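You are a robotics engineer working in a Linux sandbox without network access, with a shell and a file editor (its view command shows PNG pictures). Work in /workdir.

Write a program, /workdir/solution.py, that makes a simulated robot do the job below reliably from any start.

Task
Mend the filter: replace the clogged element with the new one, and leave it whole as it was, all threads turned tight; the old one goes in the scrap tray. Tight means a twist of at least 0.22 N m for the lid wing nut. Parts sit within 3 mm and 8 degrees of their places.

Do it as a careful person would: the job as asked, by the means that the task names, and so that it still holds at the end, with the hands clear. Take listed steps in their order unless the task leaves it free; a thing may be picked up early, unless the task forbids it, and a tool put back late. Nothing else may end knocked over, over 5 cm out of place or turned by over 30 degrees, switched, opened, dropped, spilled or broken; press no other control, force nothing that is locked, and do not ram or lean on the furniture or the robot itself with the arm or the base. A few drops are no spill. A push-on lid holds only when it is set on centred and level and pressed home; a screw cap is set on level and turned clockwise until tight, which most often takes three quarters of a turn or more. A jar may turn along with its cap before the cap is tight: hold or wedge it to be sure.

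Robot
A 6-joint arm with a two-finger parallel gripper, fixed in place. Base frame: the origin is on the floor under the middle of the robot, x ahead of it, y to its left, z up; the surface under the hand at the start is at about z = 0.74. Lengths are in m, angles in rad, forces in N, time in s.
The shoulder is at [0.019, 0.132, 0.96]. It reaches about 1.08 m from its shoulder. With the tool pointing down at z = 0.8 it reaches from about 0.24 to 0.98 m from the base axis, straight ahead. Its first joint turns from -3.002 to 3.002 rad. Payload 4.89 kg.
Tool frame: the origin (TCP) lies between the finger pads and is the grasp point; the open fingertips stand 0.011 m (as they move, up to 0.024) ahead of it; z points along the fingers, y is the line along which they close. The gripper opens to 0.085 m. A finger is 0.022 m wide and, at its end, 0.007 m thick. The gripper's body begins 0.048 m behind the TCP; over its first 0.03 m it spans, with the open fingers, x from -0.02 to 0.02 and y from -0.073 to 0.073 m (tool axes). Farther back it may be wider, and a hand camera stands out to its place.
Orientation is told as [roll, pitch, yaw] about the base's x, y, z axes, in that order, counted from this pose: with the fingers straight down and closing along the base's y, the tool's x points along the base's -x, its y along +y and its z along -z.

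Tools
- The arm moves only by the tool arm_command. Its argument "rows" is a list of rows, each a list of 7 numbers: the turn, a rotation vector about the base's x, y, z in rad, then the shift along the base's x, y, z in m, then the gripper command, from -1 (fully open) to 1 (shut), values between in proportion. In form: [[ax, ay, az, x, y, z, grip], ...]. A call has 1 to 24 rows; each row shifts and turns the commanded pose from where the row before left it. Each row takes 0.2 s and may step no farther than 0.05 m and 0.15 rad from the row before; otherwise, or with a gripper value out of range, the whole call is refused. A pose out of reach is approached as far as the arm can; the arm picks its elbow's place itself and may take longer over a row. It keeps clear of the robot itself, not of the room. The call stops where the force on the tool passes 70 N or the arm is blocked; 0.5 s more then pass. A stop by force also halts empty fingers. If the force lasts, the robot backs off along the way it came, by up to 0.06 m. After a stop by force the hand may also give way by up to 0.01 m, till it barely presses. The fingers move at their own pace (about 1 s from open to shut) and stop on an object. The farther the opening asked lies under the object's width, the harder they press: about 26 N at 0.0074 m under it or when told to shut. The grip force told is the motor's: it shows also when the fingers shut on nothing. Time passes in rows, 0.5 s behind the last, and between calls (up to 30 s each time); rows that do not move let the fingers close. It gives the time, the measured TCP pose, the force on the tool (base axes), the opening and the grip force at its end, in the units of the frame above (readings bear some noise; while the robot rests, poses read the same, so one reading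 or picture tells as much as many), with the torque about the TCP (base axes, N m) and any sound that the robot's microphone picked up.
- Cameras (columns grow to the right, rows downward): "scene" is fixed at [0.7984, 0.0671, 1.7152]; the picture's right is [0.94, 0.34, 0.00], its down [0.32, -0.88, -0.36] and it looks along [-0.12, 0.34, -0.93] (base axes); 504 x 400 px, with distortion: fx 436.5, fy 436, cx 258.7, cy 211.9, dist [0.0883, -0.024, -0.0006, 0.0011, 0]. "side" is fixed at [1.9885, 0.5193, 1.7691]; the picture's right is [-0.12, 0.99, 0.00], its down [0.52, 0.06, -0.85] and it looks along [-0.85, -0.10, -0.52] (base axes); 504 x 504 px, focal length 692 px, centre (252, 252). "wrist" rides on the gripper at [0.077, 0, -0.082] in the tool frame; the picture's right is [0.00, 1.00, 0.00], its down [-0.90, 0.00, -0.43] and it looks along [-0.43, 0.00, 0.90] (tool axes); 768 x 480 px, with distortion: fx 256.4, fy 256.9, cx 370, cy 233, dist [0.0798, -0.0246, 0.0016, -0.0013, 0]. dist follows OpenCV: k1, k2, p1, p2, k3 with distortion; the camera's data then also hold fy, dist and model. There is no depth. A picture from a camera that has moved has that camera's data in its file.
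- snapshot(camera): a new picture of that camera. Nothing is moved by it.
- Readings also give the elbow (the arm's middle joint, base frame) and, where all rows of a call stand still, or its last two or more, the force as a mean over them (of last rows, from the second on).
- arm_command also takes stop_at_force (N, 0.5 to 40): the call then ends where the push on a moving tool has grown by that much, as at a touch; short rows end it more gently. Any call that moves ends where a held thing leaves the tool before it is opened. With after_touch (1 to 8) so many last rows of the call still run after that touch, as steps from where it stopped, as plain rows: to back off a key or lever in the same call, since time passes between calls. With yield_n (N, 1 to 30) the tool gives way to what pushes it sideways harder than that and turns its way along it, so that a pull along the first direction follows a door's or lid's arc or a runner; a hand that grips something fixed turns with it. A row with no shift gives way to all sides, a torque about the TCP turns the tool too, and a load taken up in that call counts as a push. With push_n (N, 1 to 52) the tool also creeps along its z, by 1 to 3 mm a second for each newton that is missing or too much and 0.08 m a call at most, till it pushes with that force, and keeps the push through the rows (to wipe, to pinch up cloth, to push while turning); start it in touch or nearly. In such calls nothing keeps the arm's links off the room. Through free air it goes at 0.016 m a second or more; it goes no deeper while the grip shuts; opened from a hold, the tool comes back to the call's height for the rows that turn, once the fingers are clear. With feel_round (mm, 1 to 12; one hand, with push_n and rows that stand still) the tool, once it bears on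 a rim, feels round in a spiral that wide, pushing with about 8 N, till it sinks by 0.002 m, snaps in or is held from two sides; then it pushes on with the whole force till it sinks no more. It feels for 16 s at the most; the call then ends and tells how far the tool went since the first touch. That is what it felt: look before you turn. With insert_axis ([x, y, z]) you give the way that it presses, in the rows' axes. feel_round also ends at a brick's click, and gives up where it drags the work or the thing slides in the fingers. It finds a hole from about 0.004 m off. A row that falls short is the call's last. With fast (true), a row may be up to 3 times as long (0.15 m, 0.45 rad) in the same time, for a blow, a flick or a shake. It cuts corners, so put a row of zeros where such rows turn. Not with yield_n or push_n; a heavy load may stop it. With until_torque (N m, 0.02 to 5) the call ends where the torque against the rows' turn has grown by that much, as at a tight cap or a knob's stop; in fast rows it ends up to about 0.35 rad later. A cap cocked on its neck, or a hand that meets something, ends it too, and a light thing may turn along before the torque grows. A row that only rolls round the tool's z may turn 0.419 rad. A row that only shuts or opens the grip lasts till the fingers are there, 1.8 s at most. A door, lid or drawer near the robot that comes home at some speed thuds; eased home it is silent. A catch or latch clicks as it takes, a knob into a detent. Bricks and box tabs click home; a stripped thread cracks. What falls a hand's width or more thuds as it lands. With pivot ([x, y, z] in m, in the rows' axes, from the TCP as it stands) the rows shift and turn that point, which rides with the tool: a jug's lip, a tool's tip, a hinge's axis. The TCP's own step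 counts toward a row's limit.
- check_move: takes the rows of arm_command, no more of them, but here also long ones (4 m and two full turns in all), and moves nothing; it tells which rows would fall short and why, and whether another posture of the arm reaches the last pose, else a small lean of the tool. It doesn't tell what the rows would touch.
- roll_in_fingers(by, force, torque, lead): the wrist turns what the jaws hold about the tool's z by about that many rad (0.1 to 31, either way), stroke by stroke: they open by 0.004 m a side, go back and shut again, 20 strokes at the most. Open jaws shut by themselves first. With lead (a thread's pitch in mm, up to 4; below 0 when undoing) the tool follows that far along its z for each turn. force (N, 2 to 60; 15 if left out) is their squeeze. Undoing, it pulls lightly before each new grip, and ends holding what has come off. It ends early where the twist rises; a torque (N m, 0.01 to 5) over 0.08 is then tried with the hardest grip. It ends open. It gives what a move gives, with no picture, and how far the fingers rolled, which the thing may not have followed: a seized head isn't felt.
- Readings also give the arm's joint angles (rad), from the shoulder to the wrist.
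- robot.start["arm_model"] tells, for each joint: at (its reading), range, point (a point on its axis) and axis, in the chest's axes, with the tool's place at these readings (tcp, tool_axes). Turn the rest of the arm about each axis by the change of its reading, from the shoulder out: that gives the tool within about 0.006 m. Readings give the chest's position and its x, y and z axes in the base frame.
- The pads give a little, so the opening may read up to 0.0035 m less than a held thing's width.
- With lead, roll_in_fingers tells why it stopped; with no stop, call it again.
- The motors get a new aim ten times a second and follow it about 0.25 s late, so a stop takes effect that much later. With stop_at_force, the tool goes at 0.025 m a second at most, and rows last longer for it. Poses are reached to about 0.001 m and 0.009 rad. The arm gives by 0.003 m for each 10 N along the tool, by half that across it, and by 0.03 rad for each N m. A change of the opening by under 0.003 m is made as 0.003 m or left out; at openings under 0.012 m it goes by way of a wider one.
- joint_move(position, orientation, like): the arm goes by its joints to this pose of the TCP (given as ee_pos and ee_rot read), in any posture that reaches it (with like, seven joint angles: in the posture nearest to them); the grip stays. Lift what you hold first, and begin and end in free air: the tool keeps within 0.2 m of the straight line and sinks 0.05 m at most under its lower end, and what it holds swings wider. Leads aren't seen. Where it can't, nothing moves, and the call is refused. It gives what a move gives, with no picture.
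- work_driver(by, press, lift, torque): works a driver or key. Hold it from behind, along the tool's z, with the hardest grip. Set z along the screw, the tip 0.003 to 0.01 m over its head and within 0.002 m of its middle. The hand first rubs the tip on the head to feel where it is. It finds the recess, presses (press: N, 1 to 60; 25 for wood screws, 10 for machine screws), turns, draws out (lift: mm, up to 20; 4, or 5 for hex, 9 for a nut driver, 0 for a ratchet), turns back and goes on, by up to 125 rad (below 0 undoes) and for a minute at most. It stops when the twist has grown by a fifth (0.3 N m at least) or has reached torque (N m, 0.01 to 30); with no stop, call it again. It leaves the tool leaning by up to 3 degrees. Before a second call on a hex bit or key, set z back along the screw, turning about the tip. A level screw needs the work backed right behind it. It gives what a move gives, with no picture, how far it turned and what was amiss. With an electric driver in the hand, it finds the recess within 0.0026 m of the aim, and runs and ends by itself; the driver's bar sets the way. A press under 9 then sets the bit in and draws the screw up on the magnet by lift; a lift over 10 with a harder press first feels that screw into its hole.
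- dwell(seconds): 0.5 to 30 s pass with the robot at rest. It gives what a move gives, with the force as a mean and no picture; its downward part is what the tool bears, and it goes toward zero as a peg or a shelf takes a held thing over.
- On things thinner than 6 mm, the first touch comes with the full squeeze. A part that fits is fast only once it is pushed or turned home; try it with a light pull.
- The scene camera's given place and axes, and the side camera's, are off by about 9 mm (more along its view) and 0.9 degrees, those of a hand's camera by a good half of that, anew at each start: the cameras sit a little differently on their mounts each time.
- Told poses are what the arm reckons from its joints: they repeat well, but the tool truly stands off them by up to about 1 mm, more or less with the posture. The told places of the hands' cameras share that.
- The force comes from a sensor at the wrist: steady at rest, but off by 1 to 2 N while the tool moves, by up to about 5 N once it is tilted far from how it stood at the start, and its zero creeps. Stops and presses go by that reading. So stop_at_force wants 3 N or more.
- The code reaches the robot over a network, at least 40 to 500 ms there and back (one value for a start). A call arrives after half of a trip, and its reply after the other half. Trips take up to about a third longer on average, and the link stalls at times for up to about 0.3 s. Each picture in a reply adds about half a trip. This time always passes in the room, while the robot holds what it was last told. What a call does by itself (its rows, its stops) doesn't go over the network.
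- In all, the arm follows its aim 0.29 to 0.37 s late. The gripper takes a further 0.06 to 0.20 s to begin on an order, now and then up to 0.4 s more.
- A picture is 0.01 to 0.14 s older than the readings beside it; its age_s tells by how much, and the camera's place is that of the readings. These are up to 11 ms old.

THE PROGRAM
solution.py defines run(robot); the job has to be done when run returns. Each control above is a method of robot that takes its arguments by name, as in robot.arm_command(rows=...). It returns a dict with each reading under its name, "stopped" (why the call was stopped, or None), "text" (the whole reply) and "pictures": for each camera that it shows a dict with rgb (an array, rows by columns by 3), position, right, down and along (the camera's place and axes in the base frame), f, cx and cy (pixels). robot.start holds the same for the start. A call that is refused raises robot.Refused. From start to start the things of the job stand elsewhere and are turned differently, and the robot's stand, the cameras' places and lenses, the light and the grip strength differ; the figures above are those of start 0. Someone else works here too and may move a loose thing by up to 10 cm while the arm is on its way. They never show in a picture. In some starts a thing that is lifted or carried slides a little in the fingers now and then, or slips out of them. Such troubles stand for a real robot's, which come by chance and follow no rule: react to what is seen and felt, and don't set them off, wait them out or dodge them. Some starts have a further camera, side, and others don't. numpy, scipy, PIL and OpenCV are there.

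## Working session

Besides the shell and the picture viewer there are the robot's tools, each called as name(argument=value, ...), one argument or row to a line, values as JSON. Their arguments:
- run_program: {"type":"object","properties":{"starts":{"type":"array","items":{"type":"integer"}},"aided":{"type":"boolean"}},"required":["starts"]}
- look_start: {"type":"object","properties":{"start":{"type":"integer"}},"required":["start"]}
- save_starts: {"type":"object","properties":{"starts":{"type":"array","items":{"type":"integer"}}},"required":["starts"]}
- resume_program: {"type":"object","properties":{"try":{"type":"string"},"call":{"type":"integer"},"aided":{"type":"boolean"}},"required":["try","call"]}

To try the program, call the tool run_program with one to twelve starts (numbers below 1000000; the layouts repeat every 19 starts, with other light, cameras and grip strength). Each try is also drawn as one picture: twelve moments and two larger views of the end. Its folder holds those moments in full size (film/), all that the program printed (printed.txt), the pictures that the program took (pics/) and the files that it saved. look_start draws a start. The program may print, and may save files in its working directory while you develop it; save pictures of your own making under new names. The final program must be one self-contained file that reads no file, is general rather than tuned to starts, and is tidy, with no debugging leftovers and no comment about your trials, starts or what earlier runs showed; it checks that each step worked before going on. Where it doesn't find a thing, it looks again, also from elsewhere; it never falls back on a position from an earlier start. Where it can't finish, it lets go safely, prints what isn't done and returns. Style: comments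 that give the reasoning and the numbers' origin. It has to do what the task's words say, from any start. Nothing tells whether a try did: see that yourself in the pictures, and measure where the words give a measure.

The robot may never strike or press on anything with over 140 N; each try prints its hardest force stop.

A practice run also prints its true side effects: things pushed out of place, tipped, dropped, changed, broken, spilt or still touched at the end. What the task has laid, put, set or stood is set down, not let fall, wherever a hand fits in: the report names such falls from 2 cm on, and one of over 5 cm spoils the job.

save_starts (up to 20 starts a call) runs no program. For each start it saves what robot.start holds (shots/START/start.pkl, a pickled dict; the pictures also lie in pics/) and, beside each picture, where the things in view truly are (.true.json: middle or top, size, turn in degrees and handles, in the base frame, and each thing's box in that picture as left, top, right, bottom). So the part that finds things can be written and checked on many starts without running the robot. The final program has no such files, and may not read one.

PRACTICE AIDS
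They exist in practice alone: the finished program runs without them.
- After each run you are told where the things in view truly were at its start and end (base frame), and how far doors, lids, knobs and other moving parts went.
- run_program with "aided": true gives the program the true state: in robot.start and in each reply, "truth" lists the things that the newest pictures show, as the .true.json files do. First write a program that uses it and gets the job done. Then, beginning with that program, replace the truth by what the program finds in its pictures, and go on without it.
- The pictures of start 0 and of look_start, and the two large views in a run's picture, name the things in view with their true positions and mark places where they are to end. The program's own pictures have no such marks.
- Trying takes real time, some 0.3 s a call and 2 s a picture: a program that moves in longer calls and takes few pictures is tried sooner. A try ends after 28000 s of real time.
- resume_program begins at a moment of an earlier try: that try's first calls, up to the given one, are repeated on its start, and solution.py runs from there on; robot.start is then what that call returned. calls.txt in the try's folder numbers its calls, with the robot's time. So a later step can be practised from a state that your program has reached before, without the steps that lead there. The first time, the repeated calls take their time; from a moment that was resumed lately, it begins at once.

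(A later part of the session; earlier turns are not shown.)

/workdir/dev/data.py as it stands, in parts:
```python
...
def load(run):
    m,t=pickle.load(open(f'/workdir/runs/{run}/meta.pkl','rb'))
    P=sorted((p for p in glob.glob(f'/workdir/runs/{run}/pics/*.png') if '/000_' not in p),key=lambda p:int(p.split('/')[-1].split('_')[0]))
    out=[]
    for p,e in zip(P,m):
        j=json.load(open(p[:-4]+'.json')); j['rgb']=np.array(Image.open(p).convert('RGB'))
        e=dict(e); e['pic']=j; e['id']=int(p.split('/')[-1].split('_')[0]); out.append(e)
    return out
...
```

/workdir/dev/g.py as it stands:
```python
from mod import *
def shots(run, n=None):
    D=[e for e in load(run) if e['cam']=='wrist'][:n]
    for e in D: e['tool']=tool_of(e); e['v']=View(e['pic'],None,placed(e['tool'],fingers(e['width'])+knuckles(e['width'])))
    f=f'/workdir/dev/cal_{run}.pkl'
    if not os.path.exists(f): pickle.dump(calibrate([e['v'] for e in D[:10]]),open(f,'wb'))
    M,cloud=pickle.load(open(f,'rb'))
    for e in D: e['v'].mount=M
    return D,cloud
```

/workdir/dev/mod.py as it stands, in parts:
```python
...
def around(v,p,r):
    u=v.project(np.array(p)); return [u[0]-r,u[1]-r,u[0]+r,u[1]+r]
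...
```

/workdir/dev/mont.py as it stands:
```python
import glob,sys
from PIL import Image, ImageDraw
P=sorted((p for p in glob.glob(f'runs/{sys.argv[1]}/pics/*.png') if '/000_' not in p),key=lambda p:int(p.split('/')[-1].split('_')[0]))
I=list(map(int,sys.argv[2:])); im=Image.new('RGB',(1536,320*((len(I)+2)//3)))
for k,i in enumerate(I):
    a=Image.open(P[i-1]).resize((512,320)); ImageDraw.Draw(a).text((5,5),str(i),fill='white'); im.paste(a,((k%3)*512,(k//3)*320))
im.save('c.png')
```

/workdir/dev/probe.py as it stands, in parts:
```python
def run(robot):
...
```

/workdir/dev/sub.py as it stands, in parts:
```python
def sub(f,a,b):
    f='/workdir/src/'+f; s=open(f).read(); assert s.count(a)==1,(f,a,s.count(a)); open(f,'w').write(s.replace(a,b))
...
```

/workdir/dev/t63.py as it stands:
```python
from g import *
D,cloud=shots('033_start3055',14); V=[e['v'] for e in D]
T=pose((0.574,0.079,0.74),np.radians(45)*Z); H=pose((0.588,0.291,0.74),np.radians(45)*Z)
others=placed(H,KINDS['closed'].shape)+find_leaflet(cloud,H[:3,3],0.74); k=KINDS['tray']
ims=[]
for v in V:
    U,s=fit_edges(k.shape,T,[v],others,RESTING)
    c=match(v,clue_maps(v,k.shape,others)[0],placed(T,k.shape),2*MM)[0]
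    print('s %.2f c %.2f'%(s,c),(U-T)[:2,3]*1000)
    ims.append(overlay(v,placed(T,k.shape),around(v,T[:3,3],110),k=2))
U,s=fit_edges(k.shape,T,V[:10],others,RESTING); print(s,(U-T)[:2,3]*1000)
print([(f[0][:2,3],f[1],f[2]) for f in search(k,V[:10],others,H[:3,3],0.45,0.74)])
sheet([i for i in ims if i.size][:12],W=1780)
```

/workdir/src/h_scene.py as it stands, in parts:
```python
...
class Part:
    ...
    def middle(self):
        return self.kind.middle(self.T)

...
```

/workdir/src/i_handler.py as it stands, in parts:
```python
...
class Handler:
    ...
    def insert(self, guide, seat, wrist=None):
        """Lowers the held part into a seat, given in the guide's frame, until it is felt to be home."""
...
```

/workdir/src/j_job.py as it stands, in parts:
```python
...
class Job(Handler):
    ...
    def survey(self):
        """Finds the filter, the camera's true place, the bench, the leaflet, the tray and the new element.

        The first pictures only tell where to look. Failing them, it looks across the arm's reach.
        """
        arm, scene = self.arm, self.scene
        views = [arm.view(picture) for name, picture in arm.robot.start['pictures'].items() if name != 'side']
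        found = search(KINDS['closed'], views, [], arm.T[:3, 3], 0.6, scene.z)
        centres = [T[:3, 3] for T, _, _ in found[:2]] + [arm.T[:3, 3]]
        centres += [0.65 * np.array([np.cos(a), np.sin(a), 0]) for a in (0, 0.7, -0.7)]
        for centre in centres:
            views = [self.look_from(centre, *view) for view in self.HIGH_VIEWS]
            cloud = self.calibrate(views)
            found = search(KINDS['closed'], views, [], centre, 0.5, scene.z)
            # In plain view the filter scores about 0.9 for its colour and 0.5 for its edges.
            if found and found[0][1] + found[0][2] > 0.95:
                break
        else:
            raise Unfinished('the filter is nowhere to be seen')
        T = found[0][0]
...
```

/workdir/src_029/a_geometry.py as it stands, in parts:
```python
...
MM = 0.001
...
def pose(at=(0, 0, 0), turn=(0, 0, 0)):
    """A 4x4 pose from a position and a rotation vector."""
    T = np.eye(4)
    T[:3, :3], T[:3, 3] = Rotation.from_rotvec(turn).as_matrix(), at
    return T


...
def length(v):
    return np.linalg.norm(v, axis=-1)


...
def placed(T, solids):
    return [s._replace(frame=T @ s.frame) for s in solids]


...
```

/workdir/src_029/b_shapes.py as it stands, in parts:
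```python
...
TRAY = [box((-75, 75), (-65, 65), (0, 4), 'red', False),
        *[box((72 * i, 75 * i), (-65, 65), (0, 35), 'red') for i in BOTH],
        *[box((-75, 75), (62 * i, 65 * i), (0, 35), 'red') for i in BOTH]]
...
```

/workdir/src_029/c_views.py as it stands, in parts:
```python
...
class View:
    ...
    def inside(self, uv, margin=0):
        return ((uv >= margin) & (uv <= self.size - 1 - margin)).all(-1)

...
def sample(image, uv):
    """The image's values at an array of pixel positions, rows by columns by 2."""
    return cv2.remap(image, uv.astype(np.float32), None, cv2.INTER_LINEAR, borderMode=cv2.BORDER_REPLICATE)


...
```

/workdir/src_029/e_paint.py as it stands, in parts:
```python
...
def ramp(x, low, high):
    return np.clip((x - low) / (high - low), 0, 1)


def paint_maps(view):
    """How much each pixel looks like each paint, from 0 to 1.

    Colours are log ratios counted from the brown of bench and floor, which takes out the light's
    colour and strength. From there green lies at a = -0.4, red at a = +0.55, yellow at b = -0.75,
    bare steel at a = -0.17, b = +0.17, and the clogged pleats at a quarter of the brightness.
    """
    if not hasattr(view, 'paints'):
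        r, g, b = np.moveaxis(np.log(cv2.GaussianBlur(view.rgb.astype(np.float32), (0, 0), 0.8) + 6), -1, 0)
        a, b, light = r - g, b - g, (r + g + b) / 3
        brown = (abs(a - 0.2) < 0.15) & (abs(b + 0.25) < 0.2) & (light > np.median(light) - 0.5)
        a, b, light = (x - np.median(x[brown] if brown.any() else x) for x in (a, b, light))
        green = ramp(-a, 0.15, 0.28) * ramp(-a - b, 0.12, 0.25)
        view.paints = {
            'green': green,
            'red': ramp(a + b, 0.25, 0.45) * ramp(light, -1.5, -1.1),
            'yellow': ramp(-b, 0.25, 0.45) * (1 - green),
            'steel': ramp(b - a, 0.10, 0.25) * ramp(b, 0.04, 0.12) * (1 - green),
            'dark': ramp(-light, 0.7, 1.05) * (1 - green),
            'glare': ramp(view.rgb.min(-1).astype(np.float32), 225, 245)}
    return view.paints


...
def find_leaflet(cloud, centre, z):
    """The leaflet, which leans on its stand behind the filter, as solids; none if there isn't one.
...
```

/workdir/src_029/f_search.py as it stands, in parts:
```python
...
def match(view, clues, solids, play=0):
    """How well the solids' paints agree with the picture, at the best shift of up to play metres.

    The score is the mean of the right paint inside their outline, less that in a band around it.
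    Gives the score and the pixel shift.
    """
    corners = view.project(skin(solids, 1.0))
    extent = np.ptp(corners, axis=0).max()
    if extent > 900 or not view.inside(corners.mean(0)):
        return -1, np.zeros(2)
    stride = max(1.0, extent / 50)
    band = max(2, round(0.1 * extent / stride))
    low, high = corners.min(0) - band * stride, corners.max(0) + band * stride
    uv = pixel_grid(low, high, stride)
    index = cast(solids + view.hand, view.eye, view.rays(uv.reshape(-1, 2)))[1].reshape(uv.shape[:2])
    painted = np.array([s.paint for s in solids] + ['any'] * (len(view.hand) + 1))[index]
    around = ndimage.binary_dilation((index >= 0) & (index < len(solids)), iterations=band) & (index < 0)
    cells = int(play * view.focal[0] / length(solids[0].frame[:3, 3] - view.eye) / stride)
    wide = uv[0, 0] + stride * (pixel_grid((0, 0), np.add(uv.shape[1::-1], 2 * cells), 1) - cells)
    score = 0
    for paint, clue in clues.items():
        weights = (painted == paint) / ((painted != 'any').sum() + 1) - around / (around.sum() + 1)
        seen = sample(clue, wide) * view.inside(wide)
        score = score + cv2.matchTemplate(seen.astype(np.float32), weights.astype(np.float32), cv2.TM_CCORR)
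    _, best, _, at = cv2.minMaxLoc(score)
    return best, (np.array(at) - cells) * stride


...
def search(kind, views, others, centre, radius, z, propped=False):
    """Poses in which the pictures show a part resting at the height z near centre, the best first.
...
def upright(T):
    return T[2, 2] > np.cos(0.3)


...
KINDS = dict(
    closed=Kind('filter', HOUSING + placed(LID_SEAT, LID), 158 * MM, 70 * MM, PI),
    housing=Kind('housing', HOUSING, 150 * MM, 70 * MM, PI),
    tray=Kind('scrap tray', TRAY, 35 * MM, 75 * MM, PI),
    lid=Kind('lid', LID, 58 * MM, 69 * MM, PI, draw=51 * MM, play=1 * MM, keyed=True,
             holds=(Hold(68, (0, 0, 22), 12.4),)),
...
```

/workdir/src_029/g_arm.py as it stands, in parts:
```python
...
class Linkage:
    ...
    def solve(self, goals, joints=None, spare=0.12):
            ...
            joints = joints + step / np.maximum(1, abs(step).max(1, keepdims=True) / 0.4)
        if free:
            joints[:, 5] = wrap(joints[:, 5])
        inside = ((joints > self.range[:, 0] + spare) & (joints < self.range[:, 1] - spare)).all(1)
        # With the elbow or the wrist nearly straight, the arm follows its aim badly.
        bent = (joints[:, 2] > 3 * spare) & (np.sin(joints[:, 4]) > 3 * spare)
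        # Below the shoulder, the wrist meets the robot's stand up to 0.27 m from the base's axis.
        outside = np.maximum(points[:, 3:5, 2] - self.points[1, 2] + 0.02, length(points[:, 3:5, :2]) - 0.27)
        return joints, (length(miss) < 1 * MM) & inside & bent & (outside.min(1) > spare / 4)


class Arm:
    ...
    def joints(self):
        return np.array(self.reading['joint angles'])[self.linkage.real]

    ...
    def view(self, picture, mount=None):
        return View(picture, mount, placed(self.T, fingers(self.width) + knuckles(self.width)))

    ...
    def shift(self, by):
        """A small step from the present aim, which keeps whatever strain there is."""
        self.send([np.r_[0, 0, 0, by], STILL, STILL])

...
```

View /workdir/c.png

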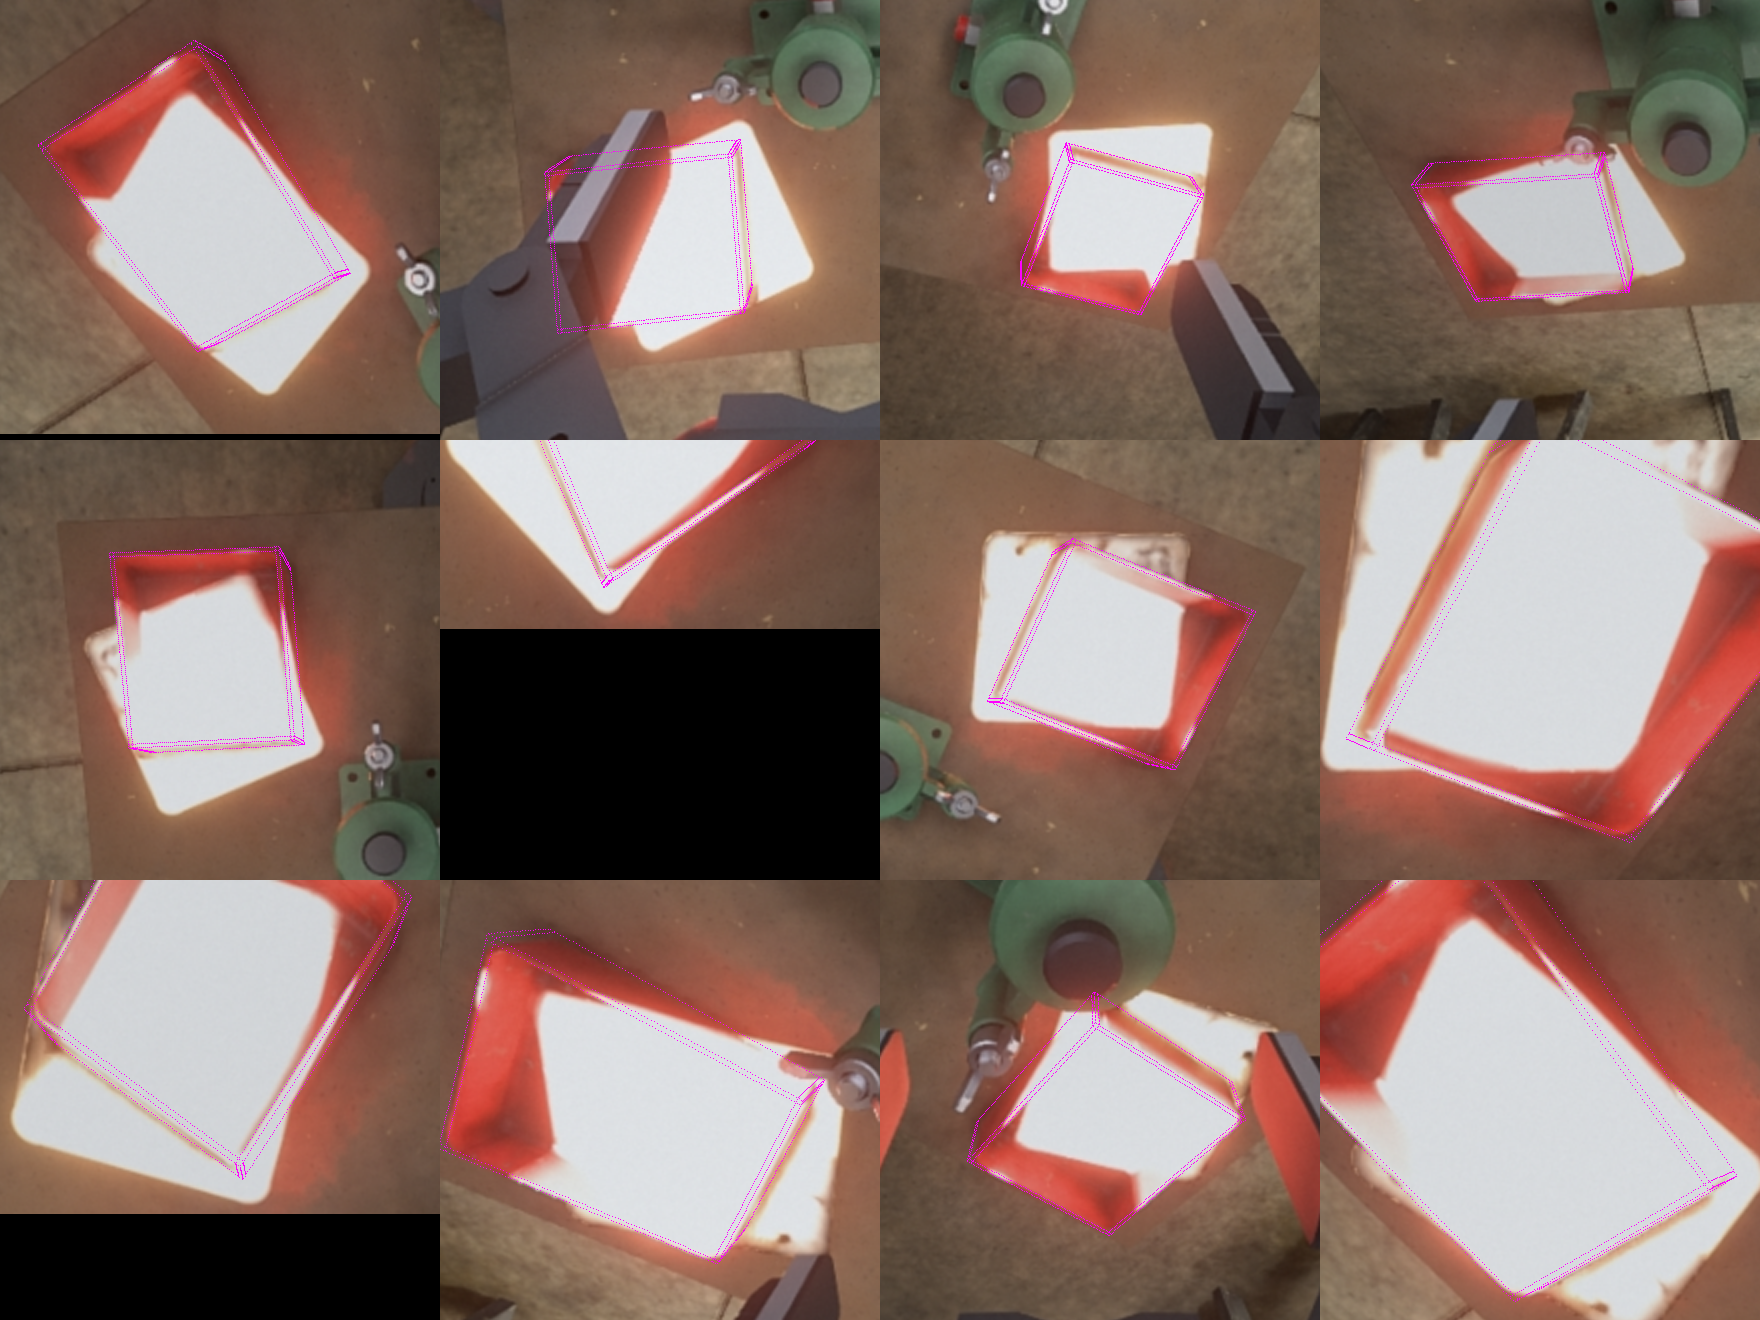

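View /workdir/runs/033_start3055/pics/000_side.png

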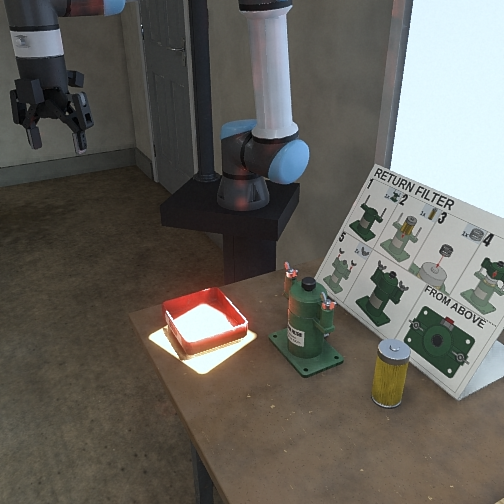

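```bash
cd /workdir && cp -r src src_033 && cat > dev/t64.py <<'E'
import sys
from g import *
from multiprocessing import Pool
def one(run):
    cv2.setNumThreads(1)
    D,cloud=shots(run,10); V=[e['v'] for e in D]
    st=pickle.load(open(f'/workdir/runs/{run}/meta.pkl','rb'))[1]
    if st: P={k:v[0] for k,v in st[0]['parts'].items()}
    else: P=dict(housing=pose((0.588,0.291,0.74),np.radians(45)*Z),tray=pose((0.574,0.079,0.74),np.radians(45)*Z),new=pose((.672,.448,.74)))
    H=P['housing']; others=placed(H,KINDS['closed'].shape)+find_leaflet(cloud,H[:3,3],0.74); out=run[4:]+' '
    for k,T,views,oth,r in (('closed',H,V[:7],[],0.5),('tray',P['tray'],V,others,0.45),('new',P['new'],V,others+placed(P['tray'],TRAY),0.45)):
        F=search(KINDS[k],views,oth,H[:3,3],r,0.74)
        good=[f for f in F if length((f[0]-T)[:3,3])<0.008]; bad=[f for f in F if length((f[0]-T)[:3,3])>0.02 and upright(f[0])==True or length(KINDS[k].middle(f[0])-KINDS[k].middle(T))>0.06]
        out+='| %s %s false %s '%(k,*('%.2f+%.2f'%x[0][1:] if x else '    -    ' for x in (good,bad)))
    return out+'| glare %.3f'%np.mean([paint_maps(v)['glare'].mean() for v in V])
runs=sorted(os.path.basename(d) for p in sys.argv[1:] for d in glob.glob(f'/workdir/runs/{p}*'))
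with Pool(4) as p:
    for o in p.imap(one,runs): print(o,flush=True)
E
nproc; cd dev; export OMP_NUM_THREADS=1 OPENBLAS_NUM_THREADS=1; time python t64.py 028 029 033 > o0.txt; cat o0.txt
python - <<'E'
import glob,pickle,numpy as np
Q=np.array([pickle.load(open(p,'rb'))['joint angles'][:2] for p in glob.glob('/workdir/shots/*/start.pkl')]); print(Q.min(0),Q.max(0)); print(np.unique(Q[Q[:,1]<-0.15].round(2),axis=0))
E
```

```text
2
start2000 | closed 0.87+0.48 false 0.39+0.17 | tray 0.90+0.41 false     -     | new 0.82+0.62 false 0.16+0.14 | glare 0.007
start2001 | closed 0.85+0.47 false 0.38+0.16 | tray 0.90+0.35 false     -     | new 0.80+0.54 false 0.23+0.20 | glare 0.020
start2002 | closed 0.87+0.61 false 0.44+0.17 | tray 0.90+0.42 false     -     | new 0.78+0.64 false 0.21+0.15 | glare 0.015
start2003 | closed 0.82+0.45 false 0.39+0.16 | tray 0.90+0.34 false     -     | new 0.81+0.56 false 0.19+0.15 | glare 0.000
start2004 | closed 0.89+0.50 false 0.45+0.18 | tray 0.90+0.41 false     -     | new 0.82+0.60 false 0.20+0.15 | glare 0.005
start2005 | closed 0.88+0.46 false 0.42+0.15 | tray 0.90+0.39 false     -     | new 0.82+0.61 false -0.09+0.35 | glare 0.005
start2006 | closed 0.86+0.59 false 0.38+0.19 | tray 0.90+0.40 false     -     | new 0.80+0.66 false 0.16+0.16 | glare 0.002
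start2007 | closed 0.88+0.49 false 0.42+0.15 | tray 0.89+0.38 false     -     | new 0.83+0.61 false 0.14+0.15 | glare 0.008
start2008 | closed 0.88+0.56 false 0.43+0.18 | tray 0.87+0.43 false     -     | new 0.81+0.74 false 0.18+0.16 | glare 0.004
start2009 | closed 0.88+0.56 false 0.41+0.19 | tray 0.87+0.44 false     -     | new 0.82+0.64 false 0.16+0.18 | glare 0.006
start2010 | closed 0.87+0.49 false 0.40+0.17 | tray 0.90+0.39 false     -     | new 0.79+0.57 false 0.18+0.13 | glare 0.000
start2011 | closed 0.88+0.50 false 0.36+0.24 | tray 0.88+0.44 false     -     | new 0.82+0.62 false 0.09+0.18 | glare 0.010
start2012 | closed 0.87+0.52 false 0.43+0.16 | tray 0.90+0.43 false     -     | new 0.73+0.64 false 0.19+0.16 | glare 0.005
start2013 | closed 0.87+0.59 false 0.38+0.20 | tray 0.89+0.44 false     -     | new 0.78+0.67 false 0.09+0.17 | glare 0.049
start2014 | closed 0.88+0.46 false 0.36+0.18 | tray 0.82+0.39 false     -     | new 0.83+0.62 false 0.16+0.13 | glare 0.010
start2015 | closed 0.88+0.46 false 0.42+0.18 | tray 0.89+0.37 false     -     | new 0.76+0.58 false 0.14+0.15 | glare 0.006
start2016 | closed 0.87+0.59 false 0.38+0.20 | tray 0.87+0.45 false     -     | new 0.77+0.65 false 0.18+0.19 | glare 0.009
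start2017 | closed 0.88+0.49 false 0.39+0.16 | tray 0.90+0.39 false     -     | new 0.76+0.54 false 0.19+0.14 | glare 0.006
start2018 | closed 0.86+0.62 false 0.39+0.19 | tray 0.69+0.42 false     -     | new 0.73+0.62 false 0.19+0.16 | glare 0.024
start2019 | closed 0.88+0.50 false 0.39+0.18 | tray 0.90+0.38 false     -     | new 0.78+0.63 false 0.19+0.15 | glare 0.003
start2020 | closed     -     false 0.34+0.23 | tray 0.93+0.40 false     -     | new 0.16+0.35 false 0.22+0.22 | glare 0.022
start2021 | closed 0.87+0.57 false 0.45+0.18 | tray 0.90+0.43 false     -     | new 0.81+0.65 false 0.24+0.17 | glare 0.003
start2022 | closed 0.84+0.60 false 0.40+0.21 | tray 0.87+0.40 false     -     | new 0.82+0.70 false 0.21+0.15 | glare 0.007
start2025 | closed 0.87+0.55 false 0.39+0.19 | tray 0.90+0.39 false     -     | new 0.80+0.66 false 0.10+0.17 | glare 0.005
start2020 | closed 0.45+0.48 false 0.33+0.23 | tray 0.93+0.38 false     -     | new 0.15+0.35 false 0.23+0.22 | glare 0.022
start3001 | closed 0.86+0.57 false 0.36+0.25 | tray 0.89+0.40 false     -     | new 0.73+0.65 false 0.11+0.16 | glare 0.017
start3032 | closed 0.88+0.50 false 0.37+0.18 | tray 0.90+0.38 false     -     | new 0.78+0.62 false 0.19+0.06 | glare 0.010
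start3038 | closed 0.89+0.56 false 0.44+0.18 | tray 0.87+0.44 false     -     | new 0.72+0.64 false 0.15+0.17 | glare 0.000
start3055 | closed 0.65+0.50 false 0.38+0.19 | tray     -     false 0.18+0.14 | new 0.84+0.59 false 0.14+0.13 | glare 0.002
start3059 | closed 0.88+0.50 false 0.39+0.17 | tray 0.86+0.34 false     -     | new 0.81+0.61 false 0.19+0.16 | glare 0.042
[-0.846 -0.318] [1.21  0.239]
[[-0.85 -0.26]
 [-0.74 -0.26]
 [-0.71 -0.17]
 [-0.65 -0.18]
 [-0.6  -0.3 ]
 [-0.11 -0.25]
 [-0.08 -0.19]
 [ 0.01 -0.24]
 [ 0.02 -0.18]
 [ 0.16 -0.24]
 [ 0.2  -0.15]
 [ 0.22 -0.28]
 [ 0.24 -0.32]
 [ 0.24 -0.26]
 [ 0.32 -0.3 ]
 [ 0.36 -0.17]
 [ 0.39 -0.18]
 [ 0.41 -0.29]
 [ 0.44 -0.24]
 [ 0.47 -0.24]
 [ 0.52 -0.16]
 [ 0.53 -0.26]
 [ 0.58 -0.28]
 [ 0.6  -0.22]
 [ 0.69 -0.18]
 [ 0.76 -0.23]
 [ 0.78 -0.22]
 [ 0.86 -0.21]
 [ 0.86 -0.16]
 [ 0.9  -0.24]
 [ 0.93 -0.23]
 [ 0.93 -0.15]
 [ 0.98 -0.18]
 [ 1.12 -0.15]]
real	3m46.457s
user	6m42.473s
sys	0m6.828s
```

```bash
cd /workdir && cat dev/sub.py && python - <<'E'
import sys; sys.path.insert(0,'dev')
from sub import sub
sub('src/g_arm.py',"""        return joints, (length(miss) < 1 * MM) & inside & bent & (outside.min(1) > spare / 4)
""","""        # Swung to the left by 0.5 rad and leaning back by 0.33 rad, the upper arm meets the robot's body.
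        ahead = (joints[:, 0] < 0.5 - spare) | (joints[:, 1] > 1.5 * spare - 0.4)
        return joints, (length(miss) < 1 * MM) & inside & bent & ahead & (outside.min(1) > spare / 4)
""")
sub('src/j_job.py',"""        centres = [T[:3, 3] for T, _, _ in found[:2]] + [arm.T[:3, 3]]
        centres += [0.65 * np.array([np.cos(a), np.sin(a), 0]) for a in (0, 0.7, -0.7)]
        for centre in centres:
""","""        across = [0.65 * np.array([np.cos(a), np.sin(a), 0]) for a in (0, 0.7, -0.7)]
        for centre in [T[:3, 3] for T, _, _ in found[:2]] + across:
""")
sub('src/e_paint.py',"""    bare steel at a = -0.17, b = +0.17, and the clogged pleats at a quarter of the brightness.
""","""    bare steel at a = -0.17, b = +0.17, and the clogged pleats at a quarter of the brightness.
    Glare is where all three channels are at the camera's white, which lies between 200 and 255.
""")
sub('src/e_paint.py',"""        view.paints = {""","""        least = view.rgb.min(-1).astype(np.float32)
        view.paints = {""")
sub('src/e_paint.py',"""ramp(view.rgb.min(-1).astype(np.float32), 225, 245)}""","""ramp(least / max(float(np.percentile(least, 99.5)), 200), 0.88, 0.94)}""")
sub('src/f_search.py',"""    The score is the mean of the right paint inside their outline, less that in a band around it.
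    Gives the score and the pixel shift.
""","""    The score is the mean of the right paint inside their outline, less that in a band around it.
    Up to 70 % of the inside may be washed out by glare, which counts neither for nor against.
    Gives the score and the pixel shift.
""")
sub('src/f_search.py',"""    score = 0
    for paint, clue in clues.items():
        weights = (painted == paint) / ((painted != 'any').sum() + 1) - around / (around.sum() + 1)
        seen = sample(clue, wide) * view.inside(wide)
        score = score + cv2.matchTemplate(seen.astype(np.float32), weights.astype(np.float32), cv2.TM_CCORR)
    _, best, _, at = cv2.minMaxLoc(score)
""","""    shown, glare, sums = view.inside(wide), sample(paint_maps(view)['glare'], wide), 0
    for paint, clue in clues.items():
        seen, within = sample(clue, wide), (painted == paint) / ((painted != 'any').sum() + 1)
        terms = (seen, within), (glare * (1 - seen), within), (seen, around / (around.sum() + 1))
        sums = sums + np.array([cv2.matchTemplate(np.float32(image * shown), np.float32(weights), cv2.TM_CCORR)
                                for image, weights in terms])
    right, washed, beside = sums
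    _, best, _, at = cv2.minMaxLoc(right / np.maximum(1 - washed, 0.3) - beside)
""")
E
cd dev; export OMP_NUM_THREADS=1 OPENBLAS_NUM_THREADS=1; python t63.py; time python t64.py 033 029_start2020 029_start2018 029_start2013 028_start200[0-3]
```

```text
def sub(f,a,b):
    f='/workdir/src/'+f; s=open(f).read(); assert s.count(a)==1,(f,a,s.count(a)); open(f,'w').write(s.replace(a,b))
def between(f,a,b,new):
    f='/workdir/src/'+f; s=open(f).read(); i=s.index(a); j=s.index(b,i) if b else len(s); open(f,'w').write(s[:i]+new+s[j:])
s 0.26 c 0.02 [ 2.52 -0.99]
s 0.29 c -0.08 [4.15 3.03]
s 0.29 c 0.04 [3.31 1.24]
s 0.32 c 0.13 [ 1.7  -0.32]
s 0.31 c 0.06 [ 2.58 -1.18]
s 0.31 c -1.00 [ 2.5  -0.19]
s 0.33 c 0.14 [ 1.14 -0.64]
s 0.28 c 0.18 [1.7  1.45]
s 0.33 c 0.01 [4.19 2.03]
s 0.26 c 0.17 [3.49 0.38]
s 0.31 c 0.16 [ 2.4  -1.84]
s 0.32 c 0.15 [ 2.3 -0.4]
s 0.30 c 0.04 [ 1.55 -0.54]
s 0.26 c 0.17 [3.85 1.45]
0.3065269204641891 [ 2.82 -0.37]
[(array([0.52, 0.03]), 0.18460544092314585, 0.14407159327843685), (array([0.54, 0.02]), 0.19223272161824362, 0.06055545282911765)]
start2000 | closed 0.87+0.48 false 0.39+0.17 | tray 0.90+0.41 false     -     | new 0.82+0.62 false 0.16+0.14 | glare 0.007
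start2001 | closed 0.85+0.47 false 0.38+0.16 | tray 0.90+0.35 false     -     | new 0.80+0.54 false 0.23+0.20 | glare 0.020
start2002 | closed 0.87+0.61 false 0.44+0.17 | tray 0.90+0.42 false     -     | new 0.78+0.64 false 0.21+0.15 | glare 0.015
start2003 | closed 0.82+0.45 false 0.39+0.16 | tray 0.90+0.34 false     -     | new 0.81+0.56 false 0.19+0.15 | glare 0.000
start2013 | closed 0.87+0.59 false 0.38+0.20 | tray 0.89+0.44 false     -     | new 0.78+0.67 false 0.09+0.17 | glare 0.049
start2018 | closed 0.86+0.62 false 0.39+0.19 | tray 0.69+0.42 false     -     | new 0.73+0.62 false 0.19+0.16 | glare 0.024
start2020 | closed     -     false 0.34+0.23 | tray 0.93+0.40 false     -     | new 0.16+0.35 false 0.22+0.22 | glare 0.022
start2020 | closed 0.45+0.48 false 0.33+0.23 | tray 0.93+0.38 false     -     | new 0.15+0.35 false 0.23+0.22 | glare 0.022
start3001 | closed 0.86+0.57 false 0.36+0.25 | tray 0.89+0.40 false     -     | new 0.73+0.65 false 0.11+0.16 | glare 0.017
start3032 | closed 0.88+0.50 false 0.37+0.18 | tray 0.90+0.38 false     -     | new 0.78+0.62 false 0.19+0.06 | glare 0.010
start3038 | closed 0.89+0.56 false 0.44+0.18 | tray 0.87+0.44 false     -     | new 0.72+0.64 false 0.15+0.17 | glare 0.000
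start3055 | closed 0.65+0.50 false 0.38+0.19 | tray     -     false 0.18+0.14 | new 0.84+0.59 false 0.14+0.13 | glare 0.002
start3059 | closed 0.88+0.50 false 0.39+0.17 | tray 0.86+0.34 false     -     | new 0.81+0.61 false 0.19+0.16 | glare 0.042Traceback (most recent call last):
  File "<stdin>", line 3, in <module>
  File "/workdir/dev/sub.py", line 2, in sub
    f='/workdir/src/'+f; s=open(f).read(); assert s.count(a)==1,(f,a,s.count(a)); open(f,'w').write(s.replace(a,b))
                           ~~~~^^^
FileNotFoundError: [Errno 2] No such file or directory: '/workdir/src/src/g_arm.py'

real	1m12.700s
user	2m8.431s
sys	0m2.135s
```

```bash
cd /workdir && python dev/mont.py 033_start2020 1 2 3 4 5 6 7 8 9; grep -v '^ *[0-9]* *[0-9]* *\. ' runs/033_start2020/log.txt | grep -i 'FAILED\|!!\|find\|candid\|STEP\|sight' | cut -c1-200
```

```text
108  208   candidates  scrap tray [(array([575.2,  79.4, 740. ]), '0', 'err [1.2 0.4 0.5] yaw 0.0 tilt 0')] cpu 2.5
108  208   candidates  new element [] cpu 3.8
108  208   > find new element
114  238    candidates  new element [(array([690.9, 247.9, 740. ]), '0', 'err [0.9 0.9 0. ] yaw 0.0 tilt 0'), (array([690.7, 248. , 748. ]), '0', 'err [0.7 1.  8. ] yaw 0.0 tilt 0')] cpu 2.3
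114  238    sighting new element loose [690.9 247.9 740. ] 0.64 err [0.9 0.9 0. ] yaw 0.0 tilt 0
114  238    sighting new element loose [690.7 248.  748. ] 0.41 err [0.7 1.  8. ] yaw 0.0 tilt 0
119  249  STEP DONE 1
183  377  STEP DONE 2
242  497     !! Setback a part slipped out of the fingers
244  500   > find wing nut
251  514    candidates  wing nut [(array([489.1, 191.4, 740. ]), '0', 'err [1.1 0.4 0.5] yaw 0.4 tilt 0')] cpu 5.7
251  514    sighting wing nut seated [630.2 332.7 876. ] 0.00 err [-37.8 -77.3 136.5] yaw -36.5 tilt 0
251  514    sighting wing nut seated [630.2 332.7 878.2] 0.00 err [-37.8 -77.3 138.7] yaw -36.5 tilt 0
251  514    sighting wing nut seated [630.2 332.7 880.5] 0.00 err [-37.8 -77.3 141. ] yaw -46.8 tilt 0
251  514    sighting wing nut seated [548.2 250.6 876. ] 0.00 err [ 60.2  59.6 136.5] yaw 74.4 tilt 0
251  514    sighting wing nut seated [548.3 250.6 878.2] 0.00 err [ 60.3  59.6 138.7] yaw 76.7 tilt 0
251  514    sighting wing nut seated [548.2 250.6 880.5] 0.00 err [ 60.2  59.6 141. ] yaw 77.4 tilt 0
251  514    sighting wing nut loose [489.1 191.4 740. ] 0.70 err [1.1 0.4 0.5] yaw 0.4 tilt 0
276  562  STEP DONE 3
291  590  STEP DONE 4
294  595     TRACK FAILED spring 1 pic 64 s 0.30 c 0.00 moved [ 1.2 -1.8 -0. ] 0.0 err [-0.5  1.4  0.5] yaw 0.0 tilt 0
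294  595     > find spring
301  610      candidates  spring [] cpu 4.9
301  610      sighting spring seated [589.5 290.1 860. ] 0.37 err [0.5 0.1 0.5] yaw 0.0 tilt 0
322  650  STEP DONE 5
339  680  STEP DONE 6
342  684      TRACK FAILED new element 1 pic 79 s 0.21 c 0.00 moved [ 0.  -0.8  0.1] -0.0 err [0.6 1.3 0. ] yaw 0.0 tilt 0
342  684      > find new element
349  699       candidates  new element [] cpu 2.0
349  699       sighting new element seated [590.1 288.6 752. ] 0.00 err [-99.9  41.6  12. ] yaw 0.0 tilt 0
349  699       candidates PROPPED new element [] cpu 8.1
368  748  STEP DONE 7
388  778    TRACK FAILED spring 1 pic 93 s 0.22 c 0.00 moved [ 0.8 -0.7 -0. ] 0.0 err [0.1 0.5 0.5] yaw 0.0 tilt 0
388  778    > find spring
395  793     candidates  spring [] cpu 4.3
395  793     sighting spring seated [590.7 290.  860. ] 0.00 err [0.7 0.  0.5] yaw 0.0 tilt 0
395  793     candidates PROPPED spring [] cpu 9.9
402  824     candidates  spring [] cpu 4.2
402  824     sighting spring seated [589.9 291.8 860. ] 0.00 err [-0.1  1.8  0.5] yaw 0.0 tilt 0
402  824     candidates PROPPED spring [] cpu 9.0
409  854     candidates  spring [] cpu 2.8
409  854     sighting spring seated [591.3 291.8 860. ] 0.48 err [1.3 1.8 0.5] yaw 0.0 tilt 0
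414  866     TRACK FAILED spring 2 pic 104 s 0.26 c 0.00 moved [-0.1 -0.7 -0. ] -0.0 err [1.3 1.8 0.5] yaw 0.0 tilt 0
414  866     candidates PROPPED spring [(array([745.2, 281.8, 742.1]), '106', 'err [ 156.6   -2.1 -125.7] yaw 0.0 tilt 0'), (array([750.5, 282.6, 750.8]), '104', 'err [ 162.    -1.3 -116.9] yaw 0.0 ti
414  866     sighting spring loose [747.7 281.2 742.1] 0.56 err [ 159.2   -2.7 -125.7] yaw 0.0 tilt 0
414  866     sighting spring loose [753.4 282.2 750.8] 0.41 err [ 165.1   -1.7 -116.9] yaw 0.0 tilt 0
419  885     TRACK FAILED spring 2 pic 106 s 0.14 c 0.00 moved [-3.7  0.2 -0. ] -2.4 
424  895     TRACK FAILED spring 2 pic 108 s 0.24 c 0.00 moved [ 1.1 -1.2 -0. ] -0.3 
434  913     candidates  spring [] cpu 1.1
434  913     sighting spring seated [589.8 291.1 860. ] 0.59 
439  923  STEP DONE 8
442  928   TRACK FAILED spring 1 pic 114 s 0.18 c 0.00 moved [ 0.9 -1.1 -0. ] 0.0 err [-0.2  0.7  0.5] yaw 0.0 tilt 0
452  946     !! Setback a part slipped out of the fingers
454  949   > find lid
461  963    candidates  lid [(array([767.7, 371.3, 740. ]), '0', 'err [ 0.7  0.3 -0. ] yaw 0.2 tilt 0')] cpu 0.7
461  963    sighting lid seated [589.8 291.  840. ] 0.00 err [-177.2  -80.   100. ] yaw 24.4 tilt 0
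461  963    sighting lid loose [767.7 371.3 740. ] 0.63 err [ 0.7  0.3 -0. ] yaw 0.2 tilt 0
469  978   TRACK FAILED spring 1 pic 123 s 0.19 c 0.00 moved [ 1.  -0.9 -0. ] 0.0 err [-0.1  0.6  0.5] yaw 0.0 tilt 0
469  978   > find spring
476  993    candidates  spring [] cpu 5.2
476  993    sighting spring seated [590.3 291.  860. ] 0.00 err [0.3 1.  0.5] yaw 0.0 tilt 0
476  993    candidates PROPPED spring [] cpu 11.9
490 1034     !! Setback the lid slid in the fingers
501 1053   TRACK FAILED spring 1 pic 134 s 0.21 c 0.00 moved [ 0.7 -1.  -0. ] 0.0 err [0.1 0.5 0.5] yaw 0.0 tilt 0
501 1053   > find spring
508 1068    candidates  spring [] cpu 6.0
508 1068    sighting spring seated [589.9 291.1 860. ] 0.00 err [-0.1  1.1  0.5] yaw 0.0 tilt 0
508 1068    candidates PROPPED spring [] cpu 12.6
529 1142  STEP DONE 9
603 1292  STEP DONE 10
675 1429  STEP DONE 11
```

```bash
cd /workdir && python - <<'E'
import sys; sys.path.insert(0,'dev')
from sub import sub
sub('g_arm.py',"""        return joints, (length(miss) < 1 * MM) & inside & bent & (outside.min(1) > spare / 4)
""","""        # Swung to the left by 0.5 rad and leaning back by 0.33 rad, the arm meets the robot's body.
        ahead = (joints[:, 0] < 0.5 - spare) | (joints[:, 1] > 1.5 * spare - 0.4)
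        return joints, (length(miss) < 1 * MM) & inside & bent & ahead & (outside.min(1) > spare / 4)
""")
sub('j_job.py',"""        centres = [T[:3, 3] for T, _, _ in found[:2]] + [arm.T[:3, 3]]
        centres += [0.65 * np.array([np.cos(a), np.sin(a), 0]) for a in (0, 0.7, -0.7)]
        for centre in centres:
""","""        across = [0.65 * np.array([np.cos(a), np.sin(a), 0]) for a in (0, 0.7, -0.7)]
        for centre in [T[:3, 3] for T, _, _ in found[:2]] + across:
""")
sub('e_paint.py',"""    bare steel at a = -0.17, b = +0.17, and the clogged pleats at a quarter of the brightness.
""","""    bare steel at a = -0.17, b = +0.17, and the clogged pleats at a quarter of the brightness.
    Glare is where all three channels are at the camera's white, which lies between 200 and 255.
""")
sub('e_paint.py',"""        view.paints = {""","""        least = view.rgb.min(-1).astype(np.float32)
        view.paints = {""")
sub('e_paint.py',"""ramp(view.rgb.min(-1).astype(np.float32), 225, 245)}""","""ramp(least / max(float(np.percentile(least, 99.5)), 200), 0.88, 0.94)}""")
sub('f_search.py',"""    The score is the mean of the right paint inside their outline, less that in a band around it.
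    Gives the score and the pixel shift.
""","""    The score is the mean of the right paint inside their outline, less that in a band around it.
    Up to 70 % of the inside may be washed out by glare, which counts neither for nor against.
    Gives the score and the pixel shift.
""")
sub('f_search.py',"""    score = 0
    for paint, clue in clues.items():
        weights = (painted == paint) / ((painted != 'any').sum() + 1) - around / (around.sum() + 1)
        seen = sample(clue, wide) * view.inside(wide)
        score = score + cv2.matchTemplate(seen.astype(np.float32), weights.astype(np.float32), cv2.TM_CCORR)
    _, best, _, at = cv2.minMaxLoc(score)
""","""    shown, glare, sums = view.inside(wide), sample(paint_maps(view)['glare'], wide), 0
    for paint, clue in clues.items():
        seen, within = sample(clue, wide), (painted == paint) / ((painted != 'any').sum() + 1)
        terms = (seen, within), (glare * (1 - seen), within), (seen, around / (around.sum() + 1))
        sums = sums + np.array([cv2.matchTemplate(np.float32(image * shown), np.float32(weights), cv2.TM_CCORR)
                                for image, weights in terms])
    right, washed, beside = sums
    _, best, _, at = cv2.minMaxLoc(right / np.maximum(1 - washed, 0.3) - beside)
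""")
E
cp c.png m1.png; cd dev; export OMP_NUM_THREADS=1 OPENBLAS_NUM_THREADS=1; python t63.py; time python t64.py 033 029_start2020 029_start2018 029_start2013 028_start200[0-3]
```

```text
s 0.26 c 0.63 [ 2.52 -0.99]
s 0.29 c -0.06 [4.15 3.03]
s 0.29 c 0.48 [3.31 1.24]
s 0.32 c 0.47 [ 1.7  -0.32]
s 0.31 c 0.55 [ 2.58 -1.18]
s 0.31 c -1.00 [ 2.5  -0.19]
s 0.33 c 0.51 [ 1.14 -0.64]
s 0.28 c 0.60 [1.7  1.45]
s 0.33 c 0.13 [4.19 2.03]
s 0.26 c 0.68 [3.49 0.38]
s 0.31 c 0.56 [ 2.4  -1.84]
s 0.32 c 0.68 [ 2.3 -0.4]
s 0.30 c 0.10 [ 1.55 -0.54]
s 0.26 c 0.29 [3.85 1.45]
0.3065269204641891 [ 2.82 -0.37]
[(array([0.53, 0.03]), 0.29323990430150715, 0.1355516789791488), (array([0.55, 0.02]), 0.2388360457760947, 0.09242107839380313)]
start2000 | closed 0.88+0.48 false 0.41+0.17 | tray 0.90+0.41 false     -     | new 0.82+0.62 false 0.16+0.14 | glare 0.020
start2001 | closed 0.85+0.47 false 0.43+0.16 | tray 0.90+0.35 false     -     | new 0.80+0.54 false 0.26+0.21 | glare 0.035
start2002 | closed 0.88+0.61 false 0.47+0.18 | tray 0.90+0.42 false     -     | new 0.79+0.64 false 0.21+0.15 | glare 0.030
start2003 | closed 0.82+0.45 false 0.42+0.16 | tray 0.90+0.34 false     -     | new 0.81+0.56 false 0.19+0.15 | glare 0.021
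start2013 | closed 0.89+0.59 false 0.48+0.20 | tray 0.89+0.44 false     -     | new 0.78+0.67 false 0.09+0.17 | glare 0.056
start2018 | closed 0.87+0.62 false 0.49+0.25 | tray 0.86+0.42 false     -     | new 0.73+0.62 false 0.31+0.20 | glare 0.037
start2020 | closed     -     false 0.36+0.23 | tray 0.93+0.40 false     -     | new 0.34+0.35 false 0.30+0.22 | glare 0.041
start2020 | closed 0.67+0.48 false 0.35+0.23 | tray 0.93+0.38 false     -     | new 0.34+0.35 false 0.16+0.18 | glare 0.041
start3001 | closed 0.88+0.57 false 0.49+0.25 | tray 0.89+0.40 false     -     | new 0.73+0.65 false 0.11+0.16 | glare 0.036
start3032 | closed 0.89+0.50 false 0.39+0.18 | tray 0.90+0.38 false     -     | new 0.78+0.62 false 0.07+0.18 | glare 0.018
start3038 | closed 0.90+0.56 false 0.44+0.18 | tray 0.87+0.44 false     -     | new 0.72+0.64 false 0.15+0.17 | glare 0.005
start3055 | closed 0.65+0.50 false 0.41+0.19 | tray     -     false 0.29+0.14 | new 0.84+0.59 false 0.24+0.17 | glare 0.041
start3059 | closed 0.88+0.50 false 0.50+0.17 | tray 0.86+0.34 false     -     | new 0.81+0.61 false 0.15+0.22 | glare 0.050
real	1m17.355s
user	2m18.881s
sys	0m1.399s
```

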